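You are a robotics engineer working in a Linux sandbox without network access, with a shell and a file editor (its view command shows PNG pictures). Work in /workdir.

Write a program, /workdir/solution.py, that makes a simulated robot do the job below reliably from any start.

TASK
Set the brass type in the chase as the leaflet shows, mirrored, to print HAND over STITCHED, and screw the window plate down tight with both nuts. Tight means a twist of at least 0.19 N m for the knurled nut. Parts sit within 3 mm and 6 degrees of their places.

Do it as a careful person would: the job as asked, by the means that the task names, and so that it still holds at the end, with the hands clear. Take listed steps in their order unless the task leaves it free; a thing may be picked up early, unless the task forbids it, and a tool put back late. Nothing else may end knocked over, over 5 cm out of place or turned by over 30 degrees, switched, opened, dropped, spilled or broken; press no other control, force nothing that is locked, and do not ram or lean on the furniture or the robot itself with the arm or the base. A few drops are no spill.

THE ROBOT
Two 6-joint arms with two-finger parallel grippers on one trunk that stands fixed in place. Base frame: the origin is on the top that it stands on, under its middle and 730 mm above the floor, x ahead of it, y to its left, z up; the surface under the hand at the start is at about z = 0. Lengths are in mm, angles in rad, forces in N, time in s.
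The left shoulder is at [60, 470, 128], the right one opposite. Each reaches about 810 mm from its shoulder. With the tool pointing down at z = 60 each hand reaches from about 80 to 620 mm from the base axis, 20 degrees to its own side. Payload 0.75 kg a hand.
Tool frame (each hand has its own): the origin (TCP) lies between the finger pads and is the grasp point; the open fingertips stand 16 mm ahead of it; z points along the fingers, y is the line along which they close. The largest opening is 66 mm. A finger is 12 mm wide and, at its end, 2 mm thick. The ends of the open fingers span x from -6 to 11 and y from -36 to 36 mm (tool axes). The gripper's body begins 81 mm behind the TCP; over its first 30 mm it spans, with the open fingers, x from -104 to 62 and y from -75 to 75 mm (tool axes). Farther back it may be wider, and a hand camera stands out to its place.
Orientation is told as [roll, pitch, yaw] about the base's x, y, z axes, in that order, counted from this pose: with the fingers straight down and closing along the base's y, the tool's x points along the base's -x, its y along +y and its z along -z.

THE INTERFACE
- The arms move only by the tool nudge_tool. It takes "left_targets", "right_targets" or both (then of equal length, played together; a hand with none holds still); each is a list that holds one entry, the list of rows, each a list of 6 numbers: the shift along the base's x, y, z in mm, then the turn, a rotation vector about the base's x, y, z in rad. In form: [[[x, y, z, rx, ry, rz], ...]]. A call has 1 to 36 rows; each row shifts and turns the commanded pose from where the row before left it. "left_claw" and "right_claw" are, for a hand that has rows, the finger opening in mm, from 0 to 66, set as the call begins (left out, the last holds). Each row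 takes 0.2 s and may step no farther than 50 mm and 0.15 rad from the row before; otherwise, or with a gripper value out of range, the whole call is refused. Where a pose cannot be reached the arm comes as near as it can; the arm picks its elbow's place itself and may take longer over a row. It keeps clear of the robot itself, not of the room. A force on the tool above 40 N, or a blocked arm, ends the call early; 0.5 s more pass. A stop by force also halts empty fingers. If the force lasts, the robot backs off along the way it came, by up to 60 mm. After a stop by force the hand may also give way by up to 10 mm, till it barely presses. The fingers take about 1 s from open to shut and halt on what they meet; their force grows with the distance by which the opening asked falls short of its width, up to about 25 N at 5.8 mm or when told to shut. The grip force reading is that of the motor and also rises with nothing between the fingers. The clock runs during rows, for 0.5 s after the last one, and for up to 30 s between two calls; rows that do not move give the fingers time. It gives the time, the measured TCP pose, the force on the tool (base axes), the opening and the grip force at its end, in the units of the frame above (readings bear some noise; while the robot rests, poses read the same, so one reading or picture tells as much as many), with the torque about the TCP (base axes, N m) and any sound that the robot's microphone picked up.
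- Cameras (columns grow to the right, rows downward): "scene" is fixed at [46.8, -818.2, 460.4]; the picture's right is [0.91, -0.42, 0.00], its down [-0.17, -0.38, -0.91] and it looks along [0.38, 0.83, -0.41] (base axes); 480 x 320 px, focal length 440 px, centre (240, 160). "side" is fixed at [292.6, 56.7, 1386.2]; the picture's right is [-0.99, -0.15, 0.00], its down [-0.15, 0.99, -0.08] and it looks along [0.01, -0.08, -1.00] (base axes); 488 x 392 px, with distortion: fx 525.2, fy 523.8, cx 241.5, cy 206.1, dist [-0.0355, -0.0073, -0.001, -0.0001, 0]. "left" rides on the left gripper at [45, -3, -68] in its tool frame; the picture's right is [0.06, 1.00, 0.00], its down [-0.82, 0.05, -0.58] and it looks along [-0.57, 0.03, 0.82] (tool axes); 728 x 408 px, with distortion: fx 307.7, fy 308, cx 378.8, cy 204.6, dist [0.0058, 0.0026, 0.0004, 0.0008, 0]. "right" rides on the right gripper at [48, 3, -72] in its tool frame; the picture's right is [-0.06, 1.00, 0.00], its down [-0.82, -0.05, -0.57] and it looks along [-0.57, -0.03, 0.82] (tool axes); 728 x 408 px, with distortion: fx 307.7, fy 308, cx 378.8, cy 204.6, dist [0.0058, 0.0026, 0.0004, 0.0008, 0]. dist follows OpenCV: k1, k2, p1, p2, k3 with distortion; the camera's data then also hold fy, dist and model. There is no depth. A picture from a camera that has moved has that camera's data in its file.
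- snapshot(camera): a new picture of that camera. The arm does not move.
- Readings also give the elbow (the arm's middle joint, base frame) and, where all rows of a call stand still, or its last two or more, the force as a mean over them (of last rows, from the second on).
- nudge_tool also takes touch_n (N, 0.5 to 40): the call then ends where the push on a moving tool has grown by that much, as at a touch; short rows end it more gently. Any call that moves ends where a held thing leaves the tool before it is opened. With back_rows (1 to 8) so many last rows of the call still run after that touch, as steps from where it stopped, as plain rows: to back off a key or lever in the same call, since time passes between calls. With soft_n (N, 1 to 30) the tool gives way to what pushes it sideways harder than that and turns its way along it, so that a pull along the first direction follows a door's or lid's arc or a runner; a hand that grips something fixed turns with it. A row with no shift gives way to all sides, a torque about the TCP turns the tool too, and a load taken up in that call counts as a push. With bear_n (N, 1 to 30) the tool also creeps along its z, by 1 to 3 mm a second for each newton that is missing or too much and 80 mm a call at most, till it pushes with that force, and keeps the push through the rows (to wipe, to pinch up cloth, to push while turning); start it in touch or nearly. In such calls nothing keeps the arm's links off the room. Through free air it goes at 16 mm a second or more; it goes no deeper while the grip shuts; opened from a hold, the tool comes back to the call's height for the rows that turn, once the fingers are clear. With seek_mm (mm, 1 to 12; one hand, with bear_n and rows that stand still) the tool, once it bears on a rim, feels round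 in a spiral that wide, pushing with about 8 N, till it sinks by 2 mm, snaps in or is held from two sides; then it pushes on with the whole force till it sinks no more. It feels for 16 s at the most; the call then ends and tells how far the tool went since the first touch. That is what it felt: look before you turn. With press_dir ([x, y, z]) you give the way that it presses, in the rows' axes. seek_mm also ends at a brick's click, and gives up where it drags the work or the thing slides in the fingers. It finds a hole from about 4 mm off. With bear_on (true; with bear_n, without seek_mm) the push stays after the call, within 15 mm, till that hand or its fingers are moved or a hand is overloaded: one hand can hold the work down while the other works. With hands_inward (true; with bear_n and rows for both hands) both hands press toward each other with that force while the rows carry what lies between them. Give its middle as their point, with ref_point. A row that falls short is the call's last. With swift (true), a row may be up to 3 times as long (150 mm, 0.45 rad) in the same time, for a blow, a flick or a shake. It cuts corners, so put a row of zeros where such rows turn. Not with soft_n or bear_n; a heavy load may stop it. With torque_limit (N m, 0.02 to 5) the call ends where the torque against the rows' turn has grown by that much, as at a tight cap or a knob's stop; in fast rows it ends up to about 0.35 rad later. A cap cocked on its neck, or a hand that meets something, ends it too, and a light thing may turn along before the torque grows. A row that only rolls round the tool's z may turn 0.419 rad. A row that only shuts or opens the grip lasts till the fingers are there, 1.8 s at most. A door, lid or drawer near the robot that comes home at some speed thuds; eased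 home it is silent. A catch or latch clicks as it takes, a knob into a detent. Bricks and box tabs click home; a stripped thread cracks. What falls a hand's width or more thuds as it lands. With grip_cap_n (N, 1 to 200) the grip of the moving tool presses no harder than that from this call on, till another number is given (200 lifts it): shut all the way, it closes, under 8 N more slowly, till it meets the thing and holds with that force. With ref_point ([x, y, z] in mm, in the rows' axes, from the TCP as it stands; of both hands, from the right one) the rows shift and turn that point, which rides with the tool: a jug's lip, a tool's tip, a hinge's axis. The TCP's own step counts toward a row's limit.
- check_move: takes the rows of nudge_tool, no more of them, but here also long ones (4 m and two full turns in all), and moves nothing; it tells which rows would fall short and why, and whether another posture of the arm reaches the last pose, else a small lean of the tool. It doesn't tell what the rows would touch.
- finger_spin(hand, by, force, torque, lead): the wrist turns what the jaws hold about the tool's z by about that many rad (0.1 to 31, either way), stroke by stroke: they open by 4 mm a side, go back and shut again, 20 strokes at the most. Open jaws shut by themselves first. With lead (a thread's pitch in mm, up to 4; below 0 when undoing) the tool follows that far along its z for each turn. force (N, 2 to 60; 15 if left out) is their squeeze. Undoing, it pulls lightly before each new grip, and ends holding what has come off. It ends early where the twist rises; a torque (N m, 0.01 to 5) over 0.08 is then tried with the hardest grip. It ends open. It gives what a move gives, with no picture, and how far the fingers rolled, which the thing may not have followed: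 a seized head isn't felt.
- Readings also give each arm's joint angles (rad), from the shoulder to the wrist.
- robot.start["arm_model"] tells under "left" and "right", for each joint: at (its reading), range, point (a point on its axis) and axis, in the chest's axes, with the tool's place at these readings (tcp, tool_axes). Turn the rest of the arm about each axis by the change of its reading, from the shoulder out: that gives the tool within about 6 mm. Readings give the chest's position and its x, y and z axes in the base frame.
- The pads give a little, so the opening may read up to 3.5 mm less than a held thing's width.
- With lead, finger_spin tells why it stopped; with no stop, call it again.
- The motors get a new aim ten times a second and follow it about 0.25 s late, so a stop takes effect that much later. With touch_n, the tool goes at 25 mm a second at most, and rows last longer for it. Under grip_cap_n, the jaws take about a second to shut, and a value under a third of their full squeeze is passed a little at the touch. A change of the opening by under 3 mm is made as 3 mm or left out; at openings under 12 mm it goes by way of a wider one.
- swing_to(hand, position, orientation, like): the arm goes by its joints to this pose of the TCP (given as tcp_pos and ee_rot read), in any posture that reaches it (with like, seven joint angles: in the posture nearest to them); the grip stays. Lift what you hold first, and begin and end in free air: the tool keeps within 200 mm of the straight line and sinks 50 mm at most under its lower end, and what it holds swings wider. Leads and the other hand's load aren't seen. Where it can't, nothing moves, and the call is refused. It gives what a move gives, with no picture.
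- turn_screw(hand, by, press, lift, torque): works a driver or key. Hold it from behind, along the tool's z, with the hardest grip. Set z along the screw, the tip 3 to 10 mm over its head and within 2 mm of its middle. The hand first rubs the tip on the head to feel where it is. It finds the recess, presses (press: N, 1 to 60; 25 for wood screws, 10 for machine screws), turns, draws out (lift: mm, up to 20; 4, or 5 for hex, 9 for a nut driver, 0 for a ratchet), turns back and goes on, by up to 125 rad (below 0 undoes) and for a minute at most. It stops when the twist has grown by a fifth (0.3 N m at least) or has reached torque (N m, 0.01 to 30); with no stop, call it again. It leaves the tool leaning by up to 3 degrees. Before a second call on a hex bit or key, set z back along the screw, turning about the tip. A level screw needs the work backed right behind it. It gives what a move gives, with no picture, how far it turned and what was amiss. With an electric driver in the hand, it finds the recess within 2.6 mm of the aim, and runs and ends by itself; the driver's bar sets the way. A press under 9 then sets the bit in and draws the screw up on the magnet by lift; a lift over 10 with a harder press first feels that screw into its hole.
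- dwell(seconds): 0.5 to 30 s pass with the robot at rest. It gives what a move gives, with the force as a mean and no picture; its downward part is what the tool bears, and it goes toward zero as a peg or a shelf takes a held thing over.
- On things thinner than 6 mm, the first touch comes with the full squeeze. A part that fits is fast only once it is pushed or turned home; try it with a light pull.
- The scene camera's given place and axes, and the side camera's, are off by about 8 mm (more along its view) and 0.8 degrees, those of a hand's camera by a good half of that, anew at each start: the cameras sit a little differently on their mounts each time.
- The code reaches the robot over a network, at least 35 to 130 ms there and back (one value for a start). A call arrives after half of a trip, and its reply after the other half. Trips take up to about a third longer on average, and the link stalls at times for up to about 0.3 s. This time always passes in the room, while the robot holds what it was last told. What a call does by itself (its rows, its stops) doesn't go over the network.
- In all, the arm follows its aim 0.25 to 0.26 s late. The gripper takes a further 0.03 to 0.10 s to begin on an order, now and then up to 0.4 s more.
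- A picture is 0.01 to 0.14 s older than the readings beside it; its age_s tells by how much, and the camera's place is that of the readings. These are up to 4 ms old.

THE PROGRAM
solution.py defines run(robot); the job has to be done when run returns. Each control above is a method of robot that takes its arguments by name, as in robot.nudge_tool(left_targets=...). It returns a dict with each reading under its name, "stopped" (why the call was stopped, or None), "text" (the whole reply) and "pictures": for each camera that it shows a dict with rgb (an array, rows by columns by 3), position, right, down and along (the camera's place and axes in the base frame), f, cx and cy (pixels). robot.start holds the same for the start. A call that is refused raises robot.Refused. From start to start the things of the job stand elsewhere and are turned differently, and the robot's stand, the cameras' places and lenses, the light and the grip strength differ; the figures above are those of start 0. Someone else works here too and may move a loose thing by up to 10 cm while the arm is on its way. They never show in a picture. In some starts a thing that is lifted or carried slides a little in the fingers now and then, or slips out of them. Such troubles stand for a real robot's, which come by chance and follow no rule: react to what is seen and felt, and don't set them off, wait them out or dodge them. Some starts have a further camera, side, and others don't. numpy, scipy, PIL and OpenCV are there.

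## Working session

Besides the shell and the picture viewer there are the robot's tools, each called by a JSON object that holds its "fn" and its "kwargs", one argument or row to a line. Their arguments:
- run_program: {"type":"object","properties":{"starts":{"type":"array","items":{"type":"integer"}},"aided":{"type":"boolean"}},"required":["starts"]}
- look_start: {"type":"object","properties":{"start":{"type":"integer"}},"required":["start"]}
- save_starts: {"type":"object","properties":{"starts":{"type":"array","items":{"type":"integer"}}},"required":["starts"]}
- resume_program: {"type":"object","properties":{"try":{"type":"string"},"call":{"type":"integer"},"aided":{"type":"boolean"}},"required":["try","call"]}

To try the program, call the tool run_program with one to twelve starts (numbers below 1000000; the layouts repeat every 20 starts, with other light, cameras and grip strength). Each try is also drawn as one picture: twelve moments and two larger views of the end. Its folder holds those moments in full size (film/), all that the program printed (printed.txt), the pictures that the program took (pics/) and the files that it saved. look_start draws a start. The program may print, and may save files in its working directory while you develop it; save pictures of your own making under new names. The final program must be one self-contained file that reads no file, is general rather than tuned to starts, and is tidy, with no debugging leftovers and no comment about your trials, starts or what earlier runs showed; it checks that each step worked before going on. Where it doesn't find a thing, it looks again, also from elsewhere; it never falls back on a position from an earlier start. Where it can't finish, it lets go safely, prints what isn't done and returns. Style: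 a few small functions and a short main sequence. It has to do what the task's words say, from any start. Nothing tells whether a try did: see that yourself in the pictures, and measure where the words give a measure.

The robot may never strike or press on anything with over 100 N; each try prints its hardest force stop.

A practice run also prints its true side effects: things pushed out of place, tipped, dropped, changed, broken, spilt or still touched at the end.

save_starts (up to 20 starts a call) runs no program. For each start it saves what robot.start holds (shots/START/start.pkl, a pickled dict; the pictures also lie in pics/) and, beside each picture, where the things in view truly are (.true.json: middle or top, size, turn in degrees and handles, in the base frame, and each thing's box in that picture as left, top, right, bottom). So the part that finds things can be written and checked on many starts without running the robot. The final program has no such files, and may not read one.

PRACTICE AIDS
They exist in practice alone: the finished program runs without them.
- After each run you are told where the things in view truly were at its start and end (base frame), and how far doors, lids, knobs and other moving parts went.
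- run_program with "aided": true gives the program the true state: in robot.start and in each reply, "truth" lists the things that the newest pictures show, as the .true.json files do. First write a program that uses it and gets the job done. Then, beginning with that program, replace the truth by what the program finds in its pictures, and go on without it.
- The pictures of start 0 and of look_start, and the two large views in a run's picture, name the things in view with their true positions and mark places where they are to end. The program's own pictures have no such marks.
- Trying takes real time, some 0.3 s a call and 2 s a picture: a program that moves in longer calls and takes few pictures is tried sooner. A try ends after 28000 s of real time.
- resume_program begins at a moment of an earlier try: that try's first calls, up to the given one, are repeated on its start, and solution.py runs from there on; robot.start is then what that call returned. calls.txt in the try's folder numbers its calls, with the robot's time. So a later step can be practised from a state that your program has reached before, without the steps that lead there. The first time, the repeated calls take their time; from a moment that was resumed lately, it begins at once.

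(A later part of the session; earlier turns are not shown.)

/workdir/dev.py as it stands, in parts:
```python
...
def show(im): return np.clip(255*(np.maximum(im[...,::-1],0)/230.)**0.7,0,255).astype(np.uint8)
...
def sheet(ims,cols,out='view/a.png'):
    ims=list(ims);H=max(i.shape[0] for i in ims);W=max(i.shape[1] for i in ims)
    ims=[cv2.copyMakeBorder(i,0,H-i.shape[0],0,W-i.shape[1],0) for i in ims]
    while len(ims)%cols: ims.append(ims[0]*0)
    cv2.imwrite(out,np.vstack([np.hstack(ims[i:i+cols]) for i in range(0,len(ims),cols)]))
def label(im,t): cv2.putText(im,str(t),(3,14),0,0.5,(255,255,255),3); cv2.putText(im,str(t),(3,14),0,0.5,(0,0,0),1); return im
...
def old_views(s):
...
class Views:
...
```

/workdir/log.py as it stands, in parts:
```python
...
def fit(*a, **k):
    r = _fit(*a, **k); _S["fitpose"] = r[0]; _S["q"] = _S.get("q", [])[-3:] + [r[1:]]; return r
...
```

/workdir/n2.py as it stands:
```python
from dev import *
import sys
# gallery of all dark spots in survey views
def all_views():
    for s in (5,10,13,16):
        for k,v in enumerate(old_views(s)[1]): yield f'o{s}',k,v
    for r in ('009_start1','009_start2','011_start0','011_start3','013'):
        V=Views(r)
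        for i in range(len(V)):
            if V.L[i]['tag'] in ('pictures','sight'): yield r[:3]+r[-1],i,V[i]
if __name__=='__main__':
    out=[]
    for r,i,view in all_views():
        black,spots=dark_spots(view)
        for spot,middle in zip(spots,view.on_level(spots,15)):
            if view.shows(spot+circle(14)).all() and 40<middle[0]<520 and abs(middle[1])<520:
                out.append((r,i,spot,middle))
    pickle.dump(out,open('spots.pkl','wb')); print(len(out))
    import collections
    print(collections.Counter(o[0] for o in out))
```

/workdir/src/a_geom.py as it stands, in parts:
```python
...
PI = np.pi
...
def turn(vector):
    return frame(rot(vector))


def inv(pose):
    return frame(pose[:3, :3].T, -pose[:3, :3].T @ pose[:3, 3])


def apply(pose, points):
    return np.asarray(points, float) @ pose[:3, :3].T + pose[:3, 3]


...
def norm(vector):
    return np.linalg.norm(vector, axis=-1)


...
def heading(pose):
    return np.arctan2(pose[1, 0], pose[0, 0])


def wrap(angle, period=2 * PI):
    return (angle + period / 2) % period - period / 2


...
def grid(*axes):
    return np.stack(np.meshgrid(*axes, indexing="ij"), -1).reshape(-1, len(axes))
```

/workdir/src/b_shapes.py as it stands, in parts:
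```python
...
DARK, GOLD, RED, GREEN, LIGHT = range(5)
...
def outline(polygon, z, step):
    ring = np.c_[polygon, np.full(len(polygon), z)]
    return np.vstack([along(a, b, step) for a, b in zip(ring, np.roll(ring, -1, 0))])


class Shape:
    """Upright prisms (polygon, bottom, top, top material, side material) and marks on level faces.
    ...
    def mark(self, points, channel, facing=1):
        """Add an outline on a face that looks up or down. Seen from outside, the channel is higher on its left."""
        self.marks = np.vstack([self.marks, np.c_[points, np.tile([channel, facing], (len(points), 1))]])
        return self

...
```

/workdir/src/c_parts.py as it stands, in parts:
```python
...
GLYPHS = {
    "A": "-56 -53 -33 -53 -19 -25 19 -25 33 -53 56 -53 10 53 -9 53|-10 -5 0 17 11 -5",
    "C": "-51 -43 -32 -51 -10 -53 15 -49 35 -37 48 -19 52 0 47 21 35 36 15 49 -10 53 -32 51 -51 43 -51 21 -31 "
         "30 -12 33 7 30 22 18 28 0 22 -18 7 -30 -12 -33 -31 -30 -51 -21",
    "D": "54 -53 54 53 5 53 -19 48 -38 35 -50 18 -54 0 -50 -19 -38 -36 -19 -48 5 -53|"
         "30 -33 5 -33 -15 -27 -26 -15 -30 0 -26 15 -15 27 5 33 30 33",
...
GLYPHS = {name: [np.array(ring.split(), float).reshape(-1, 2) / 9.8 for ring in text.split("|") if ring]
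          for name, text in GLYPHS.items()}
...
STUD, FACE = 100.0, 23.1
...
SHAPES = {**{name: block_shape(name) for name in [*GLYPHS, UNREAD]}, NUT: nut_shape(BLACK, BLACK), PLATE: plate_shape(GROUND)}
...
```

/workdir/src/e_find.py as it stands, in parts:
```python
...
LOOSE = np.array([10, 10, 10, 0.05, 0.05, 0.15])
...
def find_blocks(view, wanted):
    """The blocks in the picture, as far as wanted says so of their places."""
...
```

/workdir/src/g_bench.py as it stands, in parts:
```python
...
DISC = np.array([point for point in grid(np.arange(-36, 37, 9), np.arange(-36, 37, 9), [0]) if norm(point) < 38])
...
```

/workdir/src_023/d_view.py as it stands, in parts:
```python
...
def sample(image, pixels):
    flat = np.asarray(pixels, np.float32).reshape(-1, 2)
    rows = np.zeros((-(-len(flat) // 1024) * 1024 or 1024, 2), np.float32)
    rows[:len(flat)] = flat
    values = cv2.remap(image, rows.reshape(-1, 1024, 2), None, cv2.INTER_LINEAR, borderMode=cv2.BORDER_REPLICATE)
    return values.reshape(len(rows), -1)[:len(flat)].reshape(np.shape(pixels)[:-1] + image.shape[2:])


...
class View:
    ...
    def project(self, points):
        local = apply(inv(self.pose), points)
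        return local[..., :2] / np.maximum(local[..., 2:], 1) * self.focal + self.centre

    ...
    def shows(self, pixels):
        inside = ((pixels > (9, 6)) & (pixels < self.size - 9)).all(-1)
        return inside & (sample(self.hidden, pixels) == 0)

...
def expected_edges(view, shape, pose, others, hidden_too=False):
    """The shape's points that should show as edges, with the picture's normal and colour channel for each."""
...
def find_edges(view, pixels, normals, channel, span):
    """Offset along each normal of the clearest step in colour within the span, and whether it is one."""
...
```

View /workdir/view/a.png

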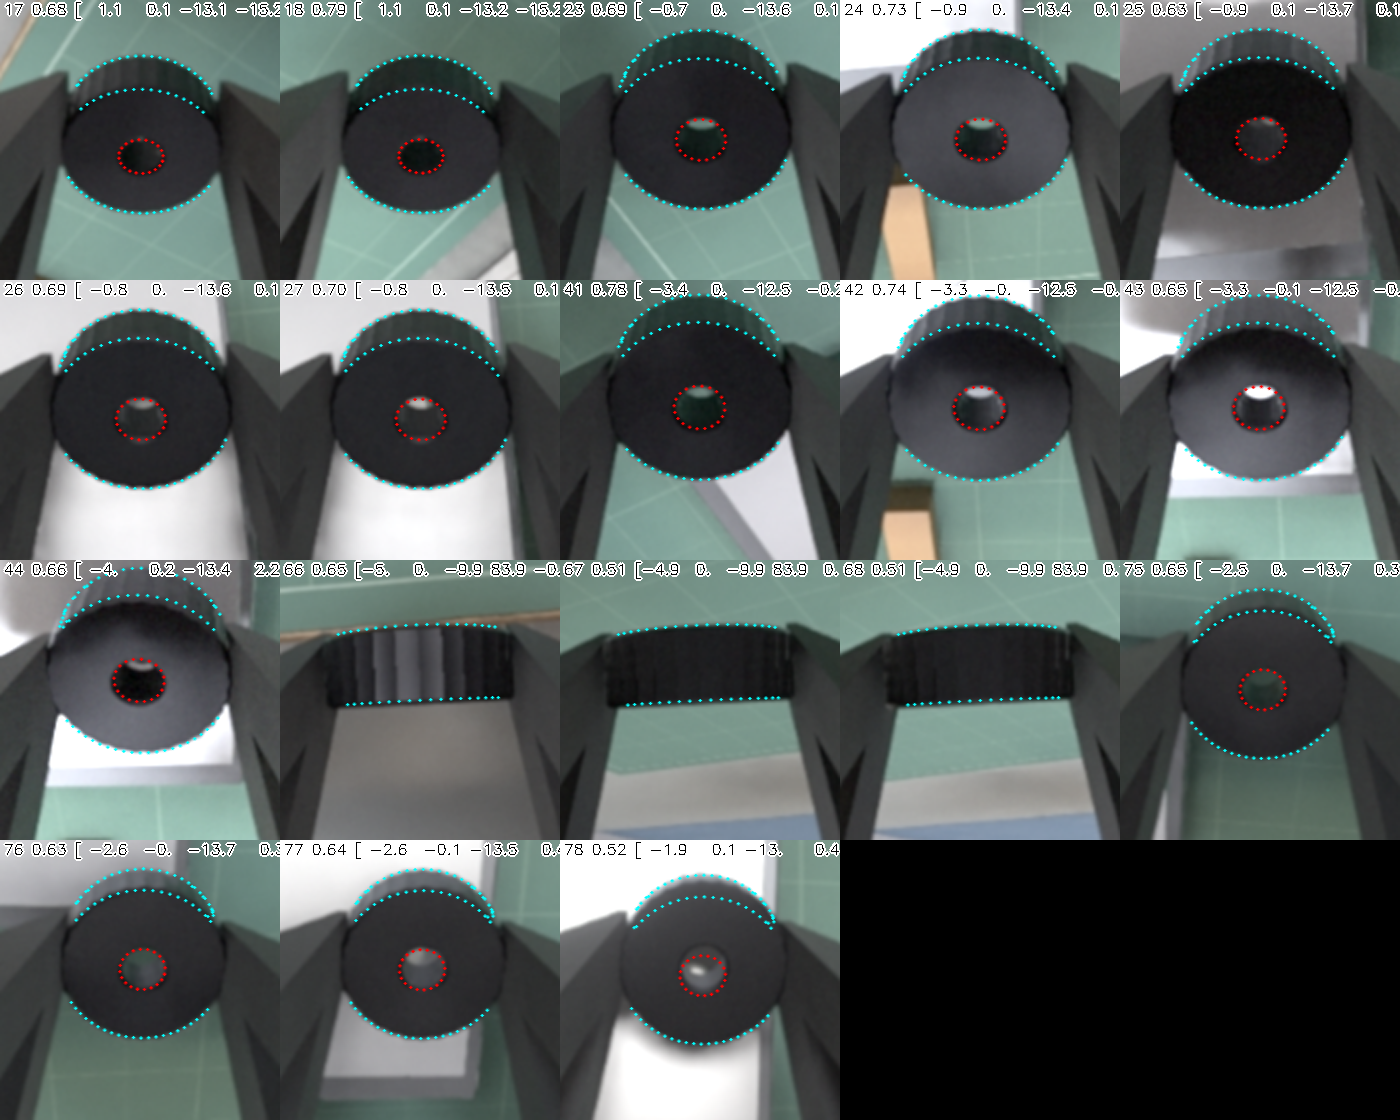

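```bash
cd /workdir && cat > s1.py <<'EOF'
from dev import *
import json
# rectified faces of S, N, H seen close, oriented by truth
def truth_of(s):
    T={}
    for f in glob.glob(f'shots/{s}/**/*.true.json',recursive=True):
        t=json.load(open(f)); t=t['things'] if isinstance(t,dict) else t
        for x in t:
            if 'letter s' in x['name']: T=x
    return T
out=[]
def face(v,p):
    g=grid(np.linspace(7,-7,141),np.linspace(-7,7,141),[FACE])[:,[1,0,2]].reshape(141,141,3)
    return sample(v.rgb,v.project(apply(p,g)))
for run,s in (('009_start1',1),('009_start2',2),('011_start0',0),('011_start3',3)):
    T=truth_of(s); print(s,T)
    V=Views(run)
    for i in range(len(V)):
        l=V.L[i]
        if l['count']!=8 or l['tag'] not in('sight','pick'): continue
        v=V[i]
        if l['held']: 
            if l['held'][0]!='S': continue
            p=v.hand@inv(V.L[i+1]['held'][1])
        else:
            c=[t for t in find_blocks(v,lambda p:norm(p[:2]-v.hand[:2,3])<40) if t.name=='S']
            if not c: continue
            p=c[0].pose
        print(run,i,l['tag'],p[:3,3],np.degrees(heading(p)),norm(p[:3,3]-v.eye))
        out.append(label(show(face(v,p)),f'{run[-1]} {i} {np.degrees(heading(p)):.0f}'))
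sheet(out,8)
EOF
python3 s1.py
```

```text
1 {'name': 'letter s block', 'centre': [428.0, -170.0, 27.0], 'size': [15.0, 20.0, 23.0], 'yaw': -23.0, 'tilt': 0, 'foot_top_z': [15.0, 38.0], 'box': [57, 135, 98, 165]}
009_start1 252 sight [ 428.09 -163.91   16.01] -24.11468431914364 172.1048624448685
009_start1 253 pick [ 427.47 -164.77   16.69] -24.4178480682905 137.96213320502724
009_start1 254 pick [ 427.38 -165.07   16.91] -24.347852999563546 124.30733843767989
009_start1 255 pick [ 426.94 -165.8    17.03] -24.67338832694145 110.89353796109465
009_start1 256 pick [ 427.29 -165.18   83.08] -24.9324902109428 109.34128502122255
2 {'name': 'letter s block', 'centre': [376.0, -118.0, 27.0], 'size': [15.0, 20.0, 23.0], 'yaw': -177.0, 'tilt': 0, 'foot_top_z': [15.0, 38.0], 'box': [104, 65, 143, 88]}
0 {'name': 'letter s block', 'centre': [291.0, -241.0, 27.0], 'size': [15.0, 20.0, 23.0], 'yaw': 60.0, 'tilt': 0, 'foot_top_z': [15.0, 38.0], 'box': [29, 2, 77, 39]}
3 {'name': 'letter s block', 'centre': [244.0, -184.0, 27.0], 'size': [15.0, 20.0, 23.0], 'yaw': -154.0, 'tilt': 0, 'foot_top_z': [15.0, 38.0]}
011_start3 98 sight [ 240.01 -178.42   14.79] -158.77597252298267 167.33982096686486
011_start3 99 pick [ 240.92 -179.41   14.92] -158.36726047908246 118.39917257017956
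011_start3 100 pick [ 240.93 -179.61   15.02] -158.08421109667586 102.23197245332301
011_start3 101 pick [ 241.21 -177.69   80.73] 22.002358809413458 101.42146821291061
```

View /workdir/view/a.png

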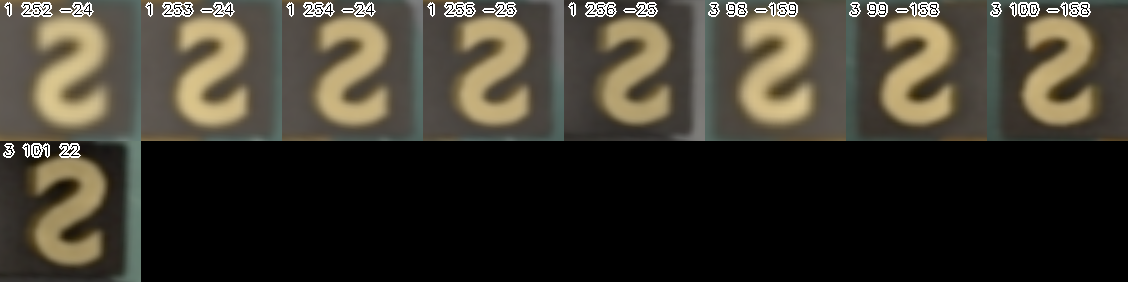

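```bash
cd /workdir && cat > s2.py <<'EOF'
from n2 import *
import json
def truth_of(s):
    T={}
    for f in glob.glob(f'shots/{s}/**/*.true.json',recursive=True):
        t=json.load(open(f)); t=t['things'] if isinstance(t,dict) else t
        for x in t:
            if 'letter s' in x['name']: T=x
    return T
def rms(v,p):
    sh=Shape([],1)
    for ring in GLYPHS['S']: sh.mark(outline(ring,FACE,0.5),LIGHT)
    p,share,n=fit(v,sh,p,[3,3,3,.02,.02,.1],spans=(2,2,2))
    l,nm,ch=expected_edges(v,sh,p,[]); px=v.project(apply(p,l)); o,ok=find_edges(v,px,nm,ch,2)
    return (np.sqrt(np.minimum((o-np.median(o))**2,1).mean()) if len(l) else 9), p,l,o*norm(p[:3,3]-v.eye)/v.focal[0]
D=[]
def views():
    for s in (5,10,13,16):
        for k,v in enumerate(old_views(s)[1]): yield s,k,v
    for r in ('009_start1','009_start2','011_start0','011_start3'):
        V=Views(r)
        for i in range(len(V)):
            if V.L[i]['tag'] in ('pictures','sight','pick') and not V.L[i]['held'] and V.L[i]['count']<=8: yield int(r[-1]),i,V[i]
TT={}
for s,i,v in views():
    T=TT.setdefault(s,None) or TT.__setitem__(s,truth_of(s)) or TT[s]
    if not T or T['tilt']>10: continue
    c=np.array(T['centre'])
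    if not v.shows(v.project(c+Z*10+DISC*0.25)).all(): continue
    f=[t for t in find_blocks(v,lambda p:norm(p[:2]-c[:2])<30) if t.name=='S']
    if not f: continue
    p=f[0].pose; right=abs(wrap(heading(p)-np.radians(T['yaw'])))<1
    if not right: p=p@turn(Z*PI)
    a,b=rms(v,p),rms(v,p@turn(Z*PI)); sa,sb=[fit(v,SHAPES['S'],q,LOOSE)[1] for q in (p,p@turn(Z*PI))]
    d=norm(p[:3,3]-v.eye)
    print(s,i,'d %.0f'%d,right,'rms %.2f %.2f'%(a[0],b[0]),'share %.2f %.2f'%(sa,sb),'' if a[0]<b[0] else 'WRONG')
    if d<200: D.append((a[2],a[3]))
pickle.dump(D,open('sd.pkl','wb'))
EOF
time python3 s2.py
```

```text
5 19 d 306 True rms 0.19 0.21 share 0.91 0.91 
5 21 d 234 True rms 0.19 0.35 share 0.81 0.81 
5 26 d 195 True rms 0.20 0.24 share 0.92 0.92 
5 27 d 149 True rms 0.17 0.33 share 0.80 0.79 
10 18 d 300 True rms 0.11 0.17 share 0.73 0.75 
10 19 d 240 True rms 0.19 0.28 share 0.91 0.91 
10 23 d 222 True rms 0.17 0.20 share 0.97 0.96 
10 25 d 156 True rms 0.16 0.30 share 0.79 0.77 
10 28 d 155 True rms 0.17 0.36 share 0.87 0.86 
13 19 d 271 True rms 0.16 0.23 share 0.90 0.90 
13 23 d 275 True rms 0.26 0.32 share 0.93 0.92 
13 28 d 147 True rms 0.25 0.38 share 0.78 0.78 
16 20 d 290 True rms 0.22 0.26 share 0.84 0.85 
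16 26 d 198 True rms 0.18 0.27 share 0.82 0.82 
16 28 d 150 True rms 0.29 0.43 share 0.81 0.79 
16 29 d 152 True rms 0.33 0.48 share 0.79 0.77 
1 14 d 319 True rms 0.18 0.26 share 0.88 0.89 
1 15 d 283 True rms 0.16 0.24 share 0.95 0.95 
1 16 d 309 True rms 0.18 0.22 share 0.88 0.88 
1 17 d 363 True rms 0.30 0.31 share 0.78 0.78 
1 20 d 219 True rms 0.18 0.27 share 0.78 0.75 
1 34 d 200 True rms 0.23 0.40 share 0.88 0.87 
1 35 d 170 True rms 0.21 0.35 share 0.86 0.86 
1 123 d 194 True rms 0.23 0.30 share 0.94 0.93 
1 138 d 178 True rms 0.23 0.37 share 0.66 0.65 
1 139 d 142 True rms 0.25 0.42 share 0.73 0.72 
1 140 d 127 True rms 0.31 0.47 share 0.69 0.68 
1 141 d 118 True rms 0.30 0.48 share 0.74 0.71 
1 252 d 172 True rms 0.21 0.31 share 0.96 0.96 
1 253 d 138 True rms 0.23 0.39 share 0.96 0.96 
1 254 d 124 True rms 0.24 0.38 share 0.96 0.95 
1 255 d 111 True rms 0.25 0.42 share 0.91 0.88 
2 6 d 388 True rms 0.24 0.33 share 0.93 0.93 
2 13 d 361 True rms 0.21 0.23 share 0.93 0.93 
2 16 d 291 True rms 0.21 0.26 share 0.93 0.94 
2 17 d 327 True rms 0.22 0.26 share 0.82 0.82 
2 18 d 381 True rms 0.31 0.37 share 0.81 0.81 
2 19 d 403 True rms 0.32 0.38 share 0.79 0.80 
2 89 d 247 True rms 0.15 0.24 share 0.90 0.91 
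0 10 d 361 False rms 0.32 0.34 share 0.77 0.78 
0 11 d 340 True rms 0.35 0.35 share 0.82 0.82 WRONG
0 12 d 299 True rms 0.19 0.24 share 0.79 0.79 
0 17 d 313 False rms 0.19 0.25 share 0.77 0.78 
3 12 d 308 True rms 0.22 0.26 share 0.82 0.82 
3 17 d 273 True rms 0.19 0.26 share 0.89 0.89 
3 18 d 301 True rms 0.15 0.23 share 0.82 0.82 
3 19 d 321 True rms 0.18 0.22 share 0.77 0.76 
3 98 d 167 True rms 0.26 0.33 share 0.88 0.87 
real	0m8.995s
user	0m13.284s
sys	0m0.813s
```

```bash
cd /workdir && ls && wc -l src/*
```

```text
Ms.pkl
P.txt
__pycache__
b1.py
b2.py
b3.py
base0.py
base1.py
build.sh
chase_bench.pkl
crop.py
dev.py
e1.py
e2.py
e3.py
ed.py
f1.py
f2.py
fg.npy
fing.pkl
g1.py
g2.py
gl1.py
gl2.py
kin.py
log.py
m1.py
m2.py
m3.py
m4.py
mask1.npy
mkres.py
mont.py
n1.py
n2.py
n3.py
n4.py
n5.py
nn.py
p1.py
pics
q1.py
q2.py
q3.py
q4.py
q5.py
q6.py
r1.py
r2.py
res.py
runs
s1.py
s2.py
sd.pkl
sheet.py
shots
solution.py
spots.pkl
src
src_009
src_023
src_old
start0
t1.py
t2.py
t3.py
t4.py
t5.py
t6.py
t7.py
t8.py
tab.py
v1.py
v2.py
v3.py
view
vis0.py
x1.py
x2.py
x3.py
z1.py
z2.py
   89 src/a_geom.py
   79 src/b_shapes.py
  110 src/c_parts.py
  156 src/d_view.py
  178 src/e_find.py
  192 src/f_arm.py
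  156 src/g_bench.py
  164 src/h_plan.py
  163 src/i_move.py
   69 src/j_set.py
  122 src/k_clamp.py
  107 src/w_main.py
 1585 total
```

```bash
cd /workdir && cat src/a_geom.py src/b_shapes.py src/c_parts.py src/d_view.py
```

```text
import copy
from collections import namedtuple

import cv2
import numpy as np
from scipy.spatial.transform import Rotation

PI = np.pi
X, Y, Z = np.eye(3)
HANDS = ("left", "right")
Thing = namedtuple("Thing", "name pose quality view", defaults=(0, None))


class Trouble(Exception):
    """A step did not go as it should."""


class ChaseLost(Trouble):
    """The chase does not show where it was."""


class Unfinished(Exception):
    """The job cannot be finished."""


# ---------------------------------------------------------------- geometry

def rot(vector):
    return cv2.Rodrigues(np.asarray(vector, float))[0]


def rotvec(matrix):
    return Rotation.from_matrix(matrix[:3, :3]).as_rotvec()


def frame(axes=np.eye(3), origin=(0, 0, 0)):
    pose = np.eye(4)
    pose[:3, :3], pose[:3, 3] = axes, origin
    return pose


def shift(x=0.0, y=0.0, z=0.0):
    return frame(origin=(x, y, z))


def turn(vector):
    return frame(rot(vector))


def inv(pose):
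    return frame(pose[:3, :3].T, -pose[:3, :3].T @ pose[:3, 3])


def apply(pose, points):
    return np.asarray(points, float) @ pose[:3, :3].T + pose[:3, 3]


def moved(pose, step):
    """The pose shifted by step[:3] and turned by step[3:] about its origin, in base axes."""
    return frame(rot(step[3:]) @ pose[:3, :3], pose[:3, 3] + step[:3])


def between(a, b):
    """The step that takes pose a to pose b."""
    return np.r_[b[:3, 3] - a[:3, 3], rotvec(b[:3, :3] @ a[:3, :3].T)]


def norm(vector):
    return np.linalg.norm(vector, axis=-1)


def unit(vector):
    return vector / np.maximum(norm(vector), 1e-9)[..., None]


def heading(pose):
    return np.arctan2(pose[1, 0], pose[0, 0])


def wrap(angle, period=2 * PI):
    return (angle + period / 2) % period - period / 2


def upright(x, y, z, yaw):
    return frame(rot(Z * yaw), (x, y, z))


def grid(*axes):
    return np.stack(np.meshgrid(*axes, indexing="ij"), -1).reshape(-1, len(axes))


# ---------------------------------------------------------------- shapes

# An edge between two materials shows in the first colour channel in which their levels differ.
CHANNELS = np.array([[.4, -1.1, .2], [.5, .5, -1], [1, -.5, -.5], [-1.5, 2, -.5], [.33, .33, .33]])
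DARK, GOLD, RED, GREEN, LIGHT = range(5)
GROUND, BRASS, GILT, INK, STEEL, PIT, ALLOY, BLACK, JET = range(9)
LEVELS = np.array([[0, 0, 0, 1, 1], [0, 1, 0, 0, 0], [0, 1, 0, 0, 1], [0, 0, 0, 0, 1],
                   [0, 0, 0, 0, 1], [0, 0, 0, 0, 0], [0, 0, 0, 0, 2], [1, 0, 0, 0, 0], [2, 0, 0, 0, 0]])


def box(x0, x1, y0, y1):
    return np.array([[x0, y0], [x1, y0], [x1, y1], [x0, y1]], float)


def circle(radius, x=0.0, corners=20):
    angle = np.arange(corners) * 2 * PI / corners
    return np.c_[x + radius * np.cos(angle), radius * np.sin(angle)]


def along(a, b, step):
    """Points on a segment, clear of its ends, each with the segment's direction."""
    length = norm(b - a)
    count = max(1, int(length / step))
    share = (np.arange(count) + 0.5) / count
    return np.c_[a + share[:, None] * (b - a), np.tile((b - a) / length, (count, 1))]


def outline(polygon, z, step):
    ring = np.c_[polygon, np.full(len(polygon), z)]
    return np.vstack([along(a, b, step) for a, b in zip(ring, np.roll(ring, -1, 0))])


class Shape:
    """Upright prisms (polygon, bottom, top, top material, side material) and marks on level faces.

    The play is how far the edges of the real thing may lie from these.
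    """

    def __init__(self, prisms, step, play=0.0):
        self.parts, self.play, edges = [], play, [np.zeros((0, 6))]
        for polygon, low, high, top, side in prisms:
            sides = np.c_[unit(np.roll(polygon, -1, 0) - polygon) @ [[0, -1], [1, 0]], np.zeros(len(polygon))]
            offsets = np.r_[(sides[:, :2] * polygon).sum(1), high, -low]
            middle = np.r_[polygon.mean(0), (low + high) / 2]
            radius = np.hypot(norm(polygon - middle[:2]).max(), (high - low) / 2)
            self.parts.append((middle, radius, np.vstack([sides, Z, -Z]), offsets, np.r_[[side] * len(sides), top, side]))
            edges += [outline(polygon, low, step), outline(polygon, high, step)]
            edges += [along(np.r_[p, low], np.r_[p, high], step) for p in polygon]
        self.edges, self.marks = np.vstack(edges), np.zeros((0, 8))

    def mark(self, points, channel, facing=1):
        """Add an outline on a face that looks up or down. Seen from outside, the channel is higher on its left."""
        self.marks = np.vstack([self.marks, np.c_[points, np.tile([channel, facing], (len(points), 1))]])
        return self

    def add(self, other, offset):
        self.parts += [(middle + offset, radius, normals, offsets + normals @ offset, materials)
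                       for middle, radius, normals, offsets, materials in other.parts]
        self.edges = np.vstack([self.edges, other.edges[::2] + np.r_[offset, 0, 0, 0]])
        self.marks = np.vstack([self.marks, other.marks[::2] + np.r_[offset, 0, 0, 0, 0, 0]])


def cast(eye, rays, bodies):
    """Distance to the first surface along each ray, and its material."""
    depth, material = np.full(len(rays), 1e4), np.full(len(rays), GROUND)
    for shape, pose in bodies:
        start, local = apply(inv(pose), eye), rays @ pose[:3, :3]
        for middle, radius, normals, offsets, materials in shape.parts:
            near = np.flatnonzero((local @ (middle - start)) ** 2 > norm(middle - start) ** 2 - radius ** 2)
            slope = local[near] @ normals.T
            reach = (offsets - normals @ start) / np.where(abs(slope) < 1e-9, 1e-9, slope)
            entries = np.where(slope < -1e-9, reach, -1e9)
            face, entry = entries.argmax(1), entries.max(1)
            hit = (entry < np.where(slope >= -1e-9, reach, 1e9).min(1)) & (entry > 0) & (entry < depth[near])
            lit = np.where((materials == BRASS) & (normals @ pose[2, :3] > 0.85), GILT, materials)
            depth[near[hit]], material[near[hit]] = entry[hit], lit[face[hit]]
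    return depth, material


# ---------------------------------------------------------------- the parts

# Outlines of the mirrored faces in about tenths of a millimetre: x y x y ..., holes after a bar.
GLYPHS = {
    "A": "-56 -53 -33 -53 -19 -25 19 -25 33 -53 56 -53 10 53 -9 53|-10 -5 0 17 11 -5",
    "C": "-51 -43 -32 -51 -10 -53 15 -49 35 -37 48 -19 52 0 47 21 35 36 15 49 -10 53 -32 51 -51 43 -51 21 -31 "
         "30 -12 33 7 30 22 18 28 0 22 -18 7 -30 -12 -33 -31 -30 -51 -21",
    "D": "54 -53 54 53 5 53 -19 48 -38 35 -50 18 -54 0 -50 -19 -38 -36 -19 -48 5 -53|"
         "30 -33 5 -33 -15 -27 -26 -15 -30 0 -26 15 -15 27 5 33 30 33",
    "E": "34 -53 34 53 -33 53 -33 33 11 33 11 10 -32 10 -32 -10 11 -10 11 -33 -34 -33 -34 -53",
    "H": "50 -53 50 53 26 53 26 11 -26 11 -26 53 -50 53 -50 -53 -26 -53 -26 -11 26 -11 26 -53",
    "I": "12 -53 12 53 -12 53 -12 -53",
    "N": "54 -53 54 53 33 53 -32 -15 -32 53 -54 53 -54 -53 -33 -53 32 15 32 -53",
    "S": "32 -43 32 -18 16 -30 3 -33 -7 -32 -11 -24 -6 -15 26 6 33 24 28 39 16 49 0 53 -14 51 -30 44 -30 21 "
         "-13 31 -2 33 7 31 10 24 5 16 -25 -3 -33 -24 -28 -41 -15 -50 0 -53 15 -51",
    "T": "12 -53 12 33 49 33 49 53 -49 53 -49 33 -12 33 -12 -53",
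    "*": "0 -53 53 0 0 53 -53 0",
    "_": "",
}
GLYPHS = {name: [np.array(ring.split(), float).reshape(-1, 2) / 9.8 for ring in text.split("|") if ring]
          for name, text in GLYPHS.items()}
BLANK, UNREAD, NUT, PLATE = "_", "?", "nut", "plate"
HALF_WAY_ROUND = [*"HINS*", BLANK, UNREAD, PLATE]
TYPE = "_*HAND*_" + "STITCHED"  # the far row, then the near one, each from right to left
STUD, FACE = 100.0, 23.1
PARTS = [*TYPE, PLATE, NUT, NUT]
SEATS = [shift(52.9 - 15 * k, y, -5) for y in (18, -18) for k in range(8)]  # each part's pose in the chase
SEATS += [shift(z=2.7), shift(STUD, 0, 10.7), shift(-STUD, 0, 10.7)]
FOOT, BODY = box(-7.35, 7.35, -9.8, 9.8), box(-7.35, 7.35, -6.95, 6.95)


def body_top(name):
    return 18.5 if name == BLANK else 20.9


def block_shape(name, stretch=1.0):
    """A type block: x along the row, y across it, the origin under the foot."""
    shape = Shape([(FOOT * (stretch, 1), 0, 5.2, BRASS, BRASS),
                   (BODY * (stretch, 1), 5.2, body_top(name), BRASS if name == BLANK else INK, BRASS)], 1.2)
    for ring in GLYPHS.get(name, []):
        shape.mark(outline(ring, FACE, 1.2), LIGHT)
    return shape


def chase_shape(count):
    """The chase with so many parts: x to the right, y away from the red stripe, the origin amid its top."""
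    walls = [box(-117.6, -60.9, -38, 38), box(60.9, 117.6, -38, 38), box(-60.9, 60.9, -38, -28.6),
             box(-60.9, 60.9, -7.2, 7.2), box(-60.9, 60.9, 28.6, 38)]
    prisms = [(wall, -5, 0, STEEL, PIT) for wall in walls] + [(box(-117.6, 117.6, -38, 38), -15, -5, PIT, PIT)]
    shape = Shape(prisms, 2.0, 0.6 * (count > len(TYPE))).mark(outline(box(-50, 50, -36.5, -32.2), 0.1, 2.0), RED)
    shape.edges = shape.edges[shape.edges[:, 2] == 0]
    for name, seat in zip(PARTS[:count], SEATS):
        shape.add(MOUNTED[name], seat[:3, 3])
    if count == len(TYPE):  # only what shows both with the plate and without it
        shape.edges = shape.edges[(abs(shape.edges[:, :2]) > (117, 37)).any(1)]
    shape.marks = shape.marks[abs(shape.marks[:, 0]) < 70]
    return shape


def plate_shape(sides):
    """The window plate, with the axes of the chase and the origin in the middle of its underside."""
    bars = [box(-113, -60.6, -28.8, 28.8), box(60.6, 113, -28.8, 28.8), box(-60.6, 60.6, -28.8, -25.5),
            box(-60.6, 60.6, -10.4, 10.4), box(-60.6, 60.6, 25.5, 28.8)]
    shape = Shape([(bar, 0, 3, ALLOY, sides) for bar in bars], 2.0)
    for x in (-STUD, STUD):
        shape.mark(outline(circle(3.65, x)[::-1], 3, 1.0), LIGHT)
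    return shape


def nut_shape(top, sides):
    """A knurled nut, the origin in its middle."""
    shape = Shape([(circle(12.65, corners=32), -4.4, 4.4, top, sides)], 1.2, 0.4)
    return shape.mark(outline(circle(3.5)[::-1], 4.4, 1), LIGHT).mark(outline(circle(3.5), -4.4, 1), LIGHT, -1)


def finger_shape(opening):
    """The edges of the two fingers in the hand's frame."""
    shape = Shape([], 1.0)
    for side in (-1, 1):
        outer, tip, heel, inner = finger_corners(opening, side)
        for a, b in ((outer, tip), (tip, heel), (heel, inner)):
            shape.mark(along(b, a, 1.5) if side > 0 else along(a, b, 1.5), LIGHT)
    return shape


def finger_corners(opening, side):
    """A finger's outline as the hand's camera sees it."""
    return np.array([[-12.2, 9.9, 2.8], [-8.9, 0.1, -16], [1.3, -0.1, -15.45], [12.4, 3.0, 14.5]]) * [1, side, 1] \
        + Y * side * opening / 2


# Polished sides mirror what is around them, so the parts look different when loose and when mounted.
SHAPES = {**{name: block_shape(name) for name in [*GLYPHS, UNREAD]}, NUT: nut_shape(BLACK, BLACK), PLATE: plate_shape(GROUND)}
MOUNTED = {**{name: block_shape(name, 1.021) for name in GLYPHS}, NUT: nut_shape(BLACK, STEEL), PLATE: plate_shape(STEEL)}
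HELD = {**SHAPES, NUT: nut_shape(JET, BLACK)}
CHASES = [chase_shape(count) for count in range(len(PARTS) + 1)]


def corners(thing):
    return apply(thing.pose, SHAPES[thing.name].edges[:, :3])


def middle_of(thing):
    return apply(thing.pose, Z * {NUT: 0, PLATE: 1.5}.get(thing.name, 10))


def stands(thing):
    return thing.pose[2, 2] > 0.92


# ---------------------------------------------------------------- pictures

def sample(image, pixels):
    flat = np.asarray(pixels, np.float32).reshape(-1, 2)
    rows = np.zeros((-(-len(flat) // 1024) * 1024 or 1024, 2), np.float32)
    rows[:len(flat)] = flat
    values = cv2.remap(image, rows.reshape(-1, 1024, 2), None, cv2.INTER_LINEAR, borderMode=cv2.BORDER_REPLICATE)
    return values.reshape(len(rows), -1)[:len(flat)].reshape(np.shape(pixels)[:-1] + image.shape[2:])


def camera_pose(picture):
    axes = np.array([picture["right"], picture["down"], picture["along"]]).T
    return frame(rot(rotvec(axes)), picture["position"])


class View:
    """A hand camera's picture, undistorted and colour balanced, with the poses of the camera and the hand."""

    def __init__(self, picture, hand, mount):
        self.focal = np.array([picture["f"], picture.get("fy", picture["f"])])
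        self.centre = np.array([picture["cx"], picture["cy"]])
        matrix = np.r_[np.c_[np.diag(self.focal), self.centre], [Z]]
        rgb = cv2.undistort(picture["rgb"], matrix, np.asarray(picture.get("dist", np.zeros(5)), float))
        rgb = cv2.GaussianBlur(rgb.astype(np.float32), (0, 0), 0.6)
        few = rgb[8:-8:4, 8:-8:4].reshape(-1, 3)
        tint = few / (few.mean(1, keepdims=True) + 1)
        grey = few[(abs(tint[:, 1] - tint[:, ::2].mean(1)) < 0.08) & (abs(tint[:, 0] - tint[:, 2]) < 0.3)].mean(0)
        self.rgb = rgb * np.float32(grey.mean() / grey * 100 / np.median(rgb[8:110:4, 8:-8:4].mean(2)))
        self.size = np.array(rgb.shape[1::-1])
        self.hidden = np.zeros(rgb.shape[:2], np.uint8)
        self.hand, self.pose = hand, hand @ mount

    def hide_fingers(self, opening):
        for side in (-1, 1):
            outer, tip, heel, inner = finger_corners(opening, side)
            ring = self.project(apply(self.hand, [outer + Y * side * 300, outer, tip, heel, 2.3 * inner - 1.3 * heel]))
            self.hide(np.vstack([ring, [ring[-1, 0], 2000], [ring[0, 0], 2000]]))
        return self

    def hide(self, ring):
        ring = ring.round().astype(np.int32)
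        cv2.polylines(cv2.fillPoly(self.hidden, [ring], 1), [ring], True, 1, 5)

    def silhouette(self, thing):
        return cv2.convexHull(self.project(corners(thing)).astype(np.float32))[:, 0]

    @property
    def eye(self):
        return self.pose[:3, 3]

    def project(self, points):
        local = apply(inv(self.pose), points)
        return local[..., :2] / np.maximum(local[..., 2:], 1) * self.focal + self.centre

    def rays(self, pixels):
        flat = (np.asarray(pixels, float) - self.centre) / self.focal
        return unit(np.concatenate([flat, np.ones_like(flat[..., :1])], -1) @ self.pose[:3, :3].T)

    def on_level(self, pixels, z):
        rays = self.rays(pixels)
        return self.eye + rays * (z - self.eye[2]) / np.minimum(rays[..., 2:], -0.05)

    def shows(self, pixels):
        inside = ((pixels > (9, 6)) & (pixels < self.size - 9)).all(-1)
        return inside & (sample(self.hidden, pixels) == 0)

    def mat(self, points):
        """For each point: 1 where the green mat shows, -1 where something else does, 0 where nothing does."""
        pixels = self.project(points)
        colour = sample(self.rgb, pixels)
        return np.where(colour[..., 1] > 1.2 * colour[..., 0], 1, -1) * self.shows(pixels)


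def expected_edges(view, shape, pose, others, hidden_too=False):
    """The shape's points that should show as edges, with the picture's normal and colour channel for each."""
    local = np.vstack([np.pad(shape.edges, ((0, 0), (0, 2))), shape.marks])
    if not hidden_too:
        local = local[view.shows(view.project(apply(pose, local[:, :3])))]
    points, ways, facing = apply(pose, local[:, :3]), local[:, 3:6] @ pose[:3, :3].T, local[:, 7]
    pixels, distance = view.project(points), norm(points - view.eye)
    normals = unit(view.project(points + 0.2 * ways) - pixels) @ [[0, -1], [1, 0]]
    rays = view.rays(np.vstack([pixels + 0.7 * normals, pixels - 0.7 * normals, pixels]))
    depth, material = (a.reshape(3, -1) for a in cast(view.eye, rays, [(shape, pose), *others]))
    contrast = LEVELS[material[0]] - LEVELS[material[1]]
    channel = (contrast != 0).argmax(1)
    sign = np.sign(contrast[np.arange(len(points)), channel]) * (abs(depth[:2] - distance).min(0) < 4)
    sign = np.where(facing, facing * ((view.eye - points) @ pose[:3, 2]) > 0.25 * distance, sign)
    keep = (sign != 0) & (depth[2] > distance - 0.3)
    return local[keep, :3], (normals * sign[:, None])[keep], np.where(facing, local[:, 6], channel)[keep].astype(int)


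def find_edges(view, pixels, normals, channel, span):
    """Offset along each normal of the clearest step in colour within the span, and whether it is one."""
    offsets = np.arange(-span - 1, span + 1.01, 0.5)
    sideways = normals @ [[0, 1], [-1, 0]]
    spots = pixels[:, None] + normals[:, None] * offsets[:, None]
    colour = np.mean([sample(view.rgb, spots + s * sideways[:, None]) for s in (-1.5, 0, 1.5)], 0)
    profile = np.einsum("nkc,nc->nk", colour, CHANNELS[channel])
    rise, middles = profile[:, 3:] - profile[:, :-3], (offsets[3:] + offsets[:-3]) / 2
    best = np.clip((rise * (1 - 0.4 * (middles / (span + 1)) ** 2)).argmax(1), 1, len(middles) - 2)
    a, b, c = (rise[np.arange(len(best)), best + k] for k in (-1, 0, 1))
    offset = middles[best] + 0.25 * np.clip((a - c) / np.minimum(a - 2 * b + c, -1e-6), -2, 2)
    strong = b > 3 + 0.04 * colour.mean((1, 2))
    return offset, strong & view.shows(pixels + normals * offset[:, None])


def fit(view, shape, guess, spread, others=(), spans=(5, 3, 2, 2), axes=np.eye(3)):
    """Move the shape onto its edges in the picture. The spread is that of the guess, along and about the axes.

    Returns the pose, the share of the expected edge points that were found, and their number.
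    """
    pose, stiffness = guess, np.kron(np.eye(2), axes) / spread @ (np.kron(np.eye(2), axes) / spread).T
    for span in spans:
        local, normals, channel = expected_edges(view, shape, pose, others)
        if len(local) < 12:
            return pose, 0.0, 0
        pixels = view.project(apply(pose, local))
        offset, valid = find_edges(view, pixels, normals, channel, span)
        targets = pixels + normals * offset[:, None]
        for scale in (span / 2, span / 4, span / 5):
            points = apply(pose, local)
            pixels = view.project(points)
            error = ((targets - pixels) * normals).sum(1)
            slope = np.stack([((view.project(points + 0.1 * a) - pixels) * normals).sum(1) for a in (X, Y, Z)], 1) * 10
            jacobian = np.c_[slope, np.cross(points - pose[:3, 3], slope)]
            weighted = jacobian.T * (valid / (1 + (error / scale) ** 2) / max(1, scale) ** 2)
            pull = weighted @ error + stiffness @ between(pose, guess)
            pose = moved(pose, np.linalg.solve(weighted @ jacobian + stiffness, pull))
    found = valid & (abs(error) < np.maximum(0.8, shape.play * view.focal[0] / norm(points - view.eye)))
    return pose, found.mean(), found.sum()


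def search(view, shape, guess, reach, step, turns=(0,), others=()):
    """The few poses, within reach of the guess along the base's axes and at one of the turns, with the best edges."""
    local, normals, channel = expected_edges(view, shape, guess, others, hidden_too=True)
    shifts = grid(*[np.linspace(-r, r, 2 * round(r / step) + 1) for r in reach])
    near = view.shows(view.project(apply(guess, local) + grid(*[[-r, r] for r in reach])[:, None])).any(0)
    groups = [np.flatnonzero(near & (np.arctan2(*normals.T) % PI // (PI / 6) == k)) for k in range(6)]
    some = np.concatenate([group[::len(group) // 60 + 1] for group in groups])
    if not len(some):
        return [guess]
    blur = 0.5 * step * view.focal[0] / norm(guess[:3, 3] - view.eye)
    colours, scores, best = cv2.GaussianBlur(view.rgb, (0, 0), blur), [], []
    poses = [moved(guess, np.r_[0, 0, 0, 0, 0, angle]) for angle in turns]
    for pose in poses:
        pixels = view.project(apply(pose, local[some]) + shifts[:, None])
        rise = sample(colours, pixels + 1.3 * blur * normals[some]) - sample(colours, pixels - 1.3 * blur * normals[some])
        scores.append((np.clip((rise * CHANNELS[channel[some]]).sum(-1), -8, 10) * view.shows(pixels)).sum(1))
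    scores, ray = np.array(scores), unit(guess[:3, 3] - view.eye)
    for _ in range(4):
        angle, k = np.unravel_index(scores.argmax(), scores.shape)
        best.append(shift(*shifts[k]) @ poses[angle])
        scores[:, norm(np.cross(shifts - shifts[k], ray)) < 2.5 * step] = -np.inf
    return best
```

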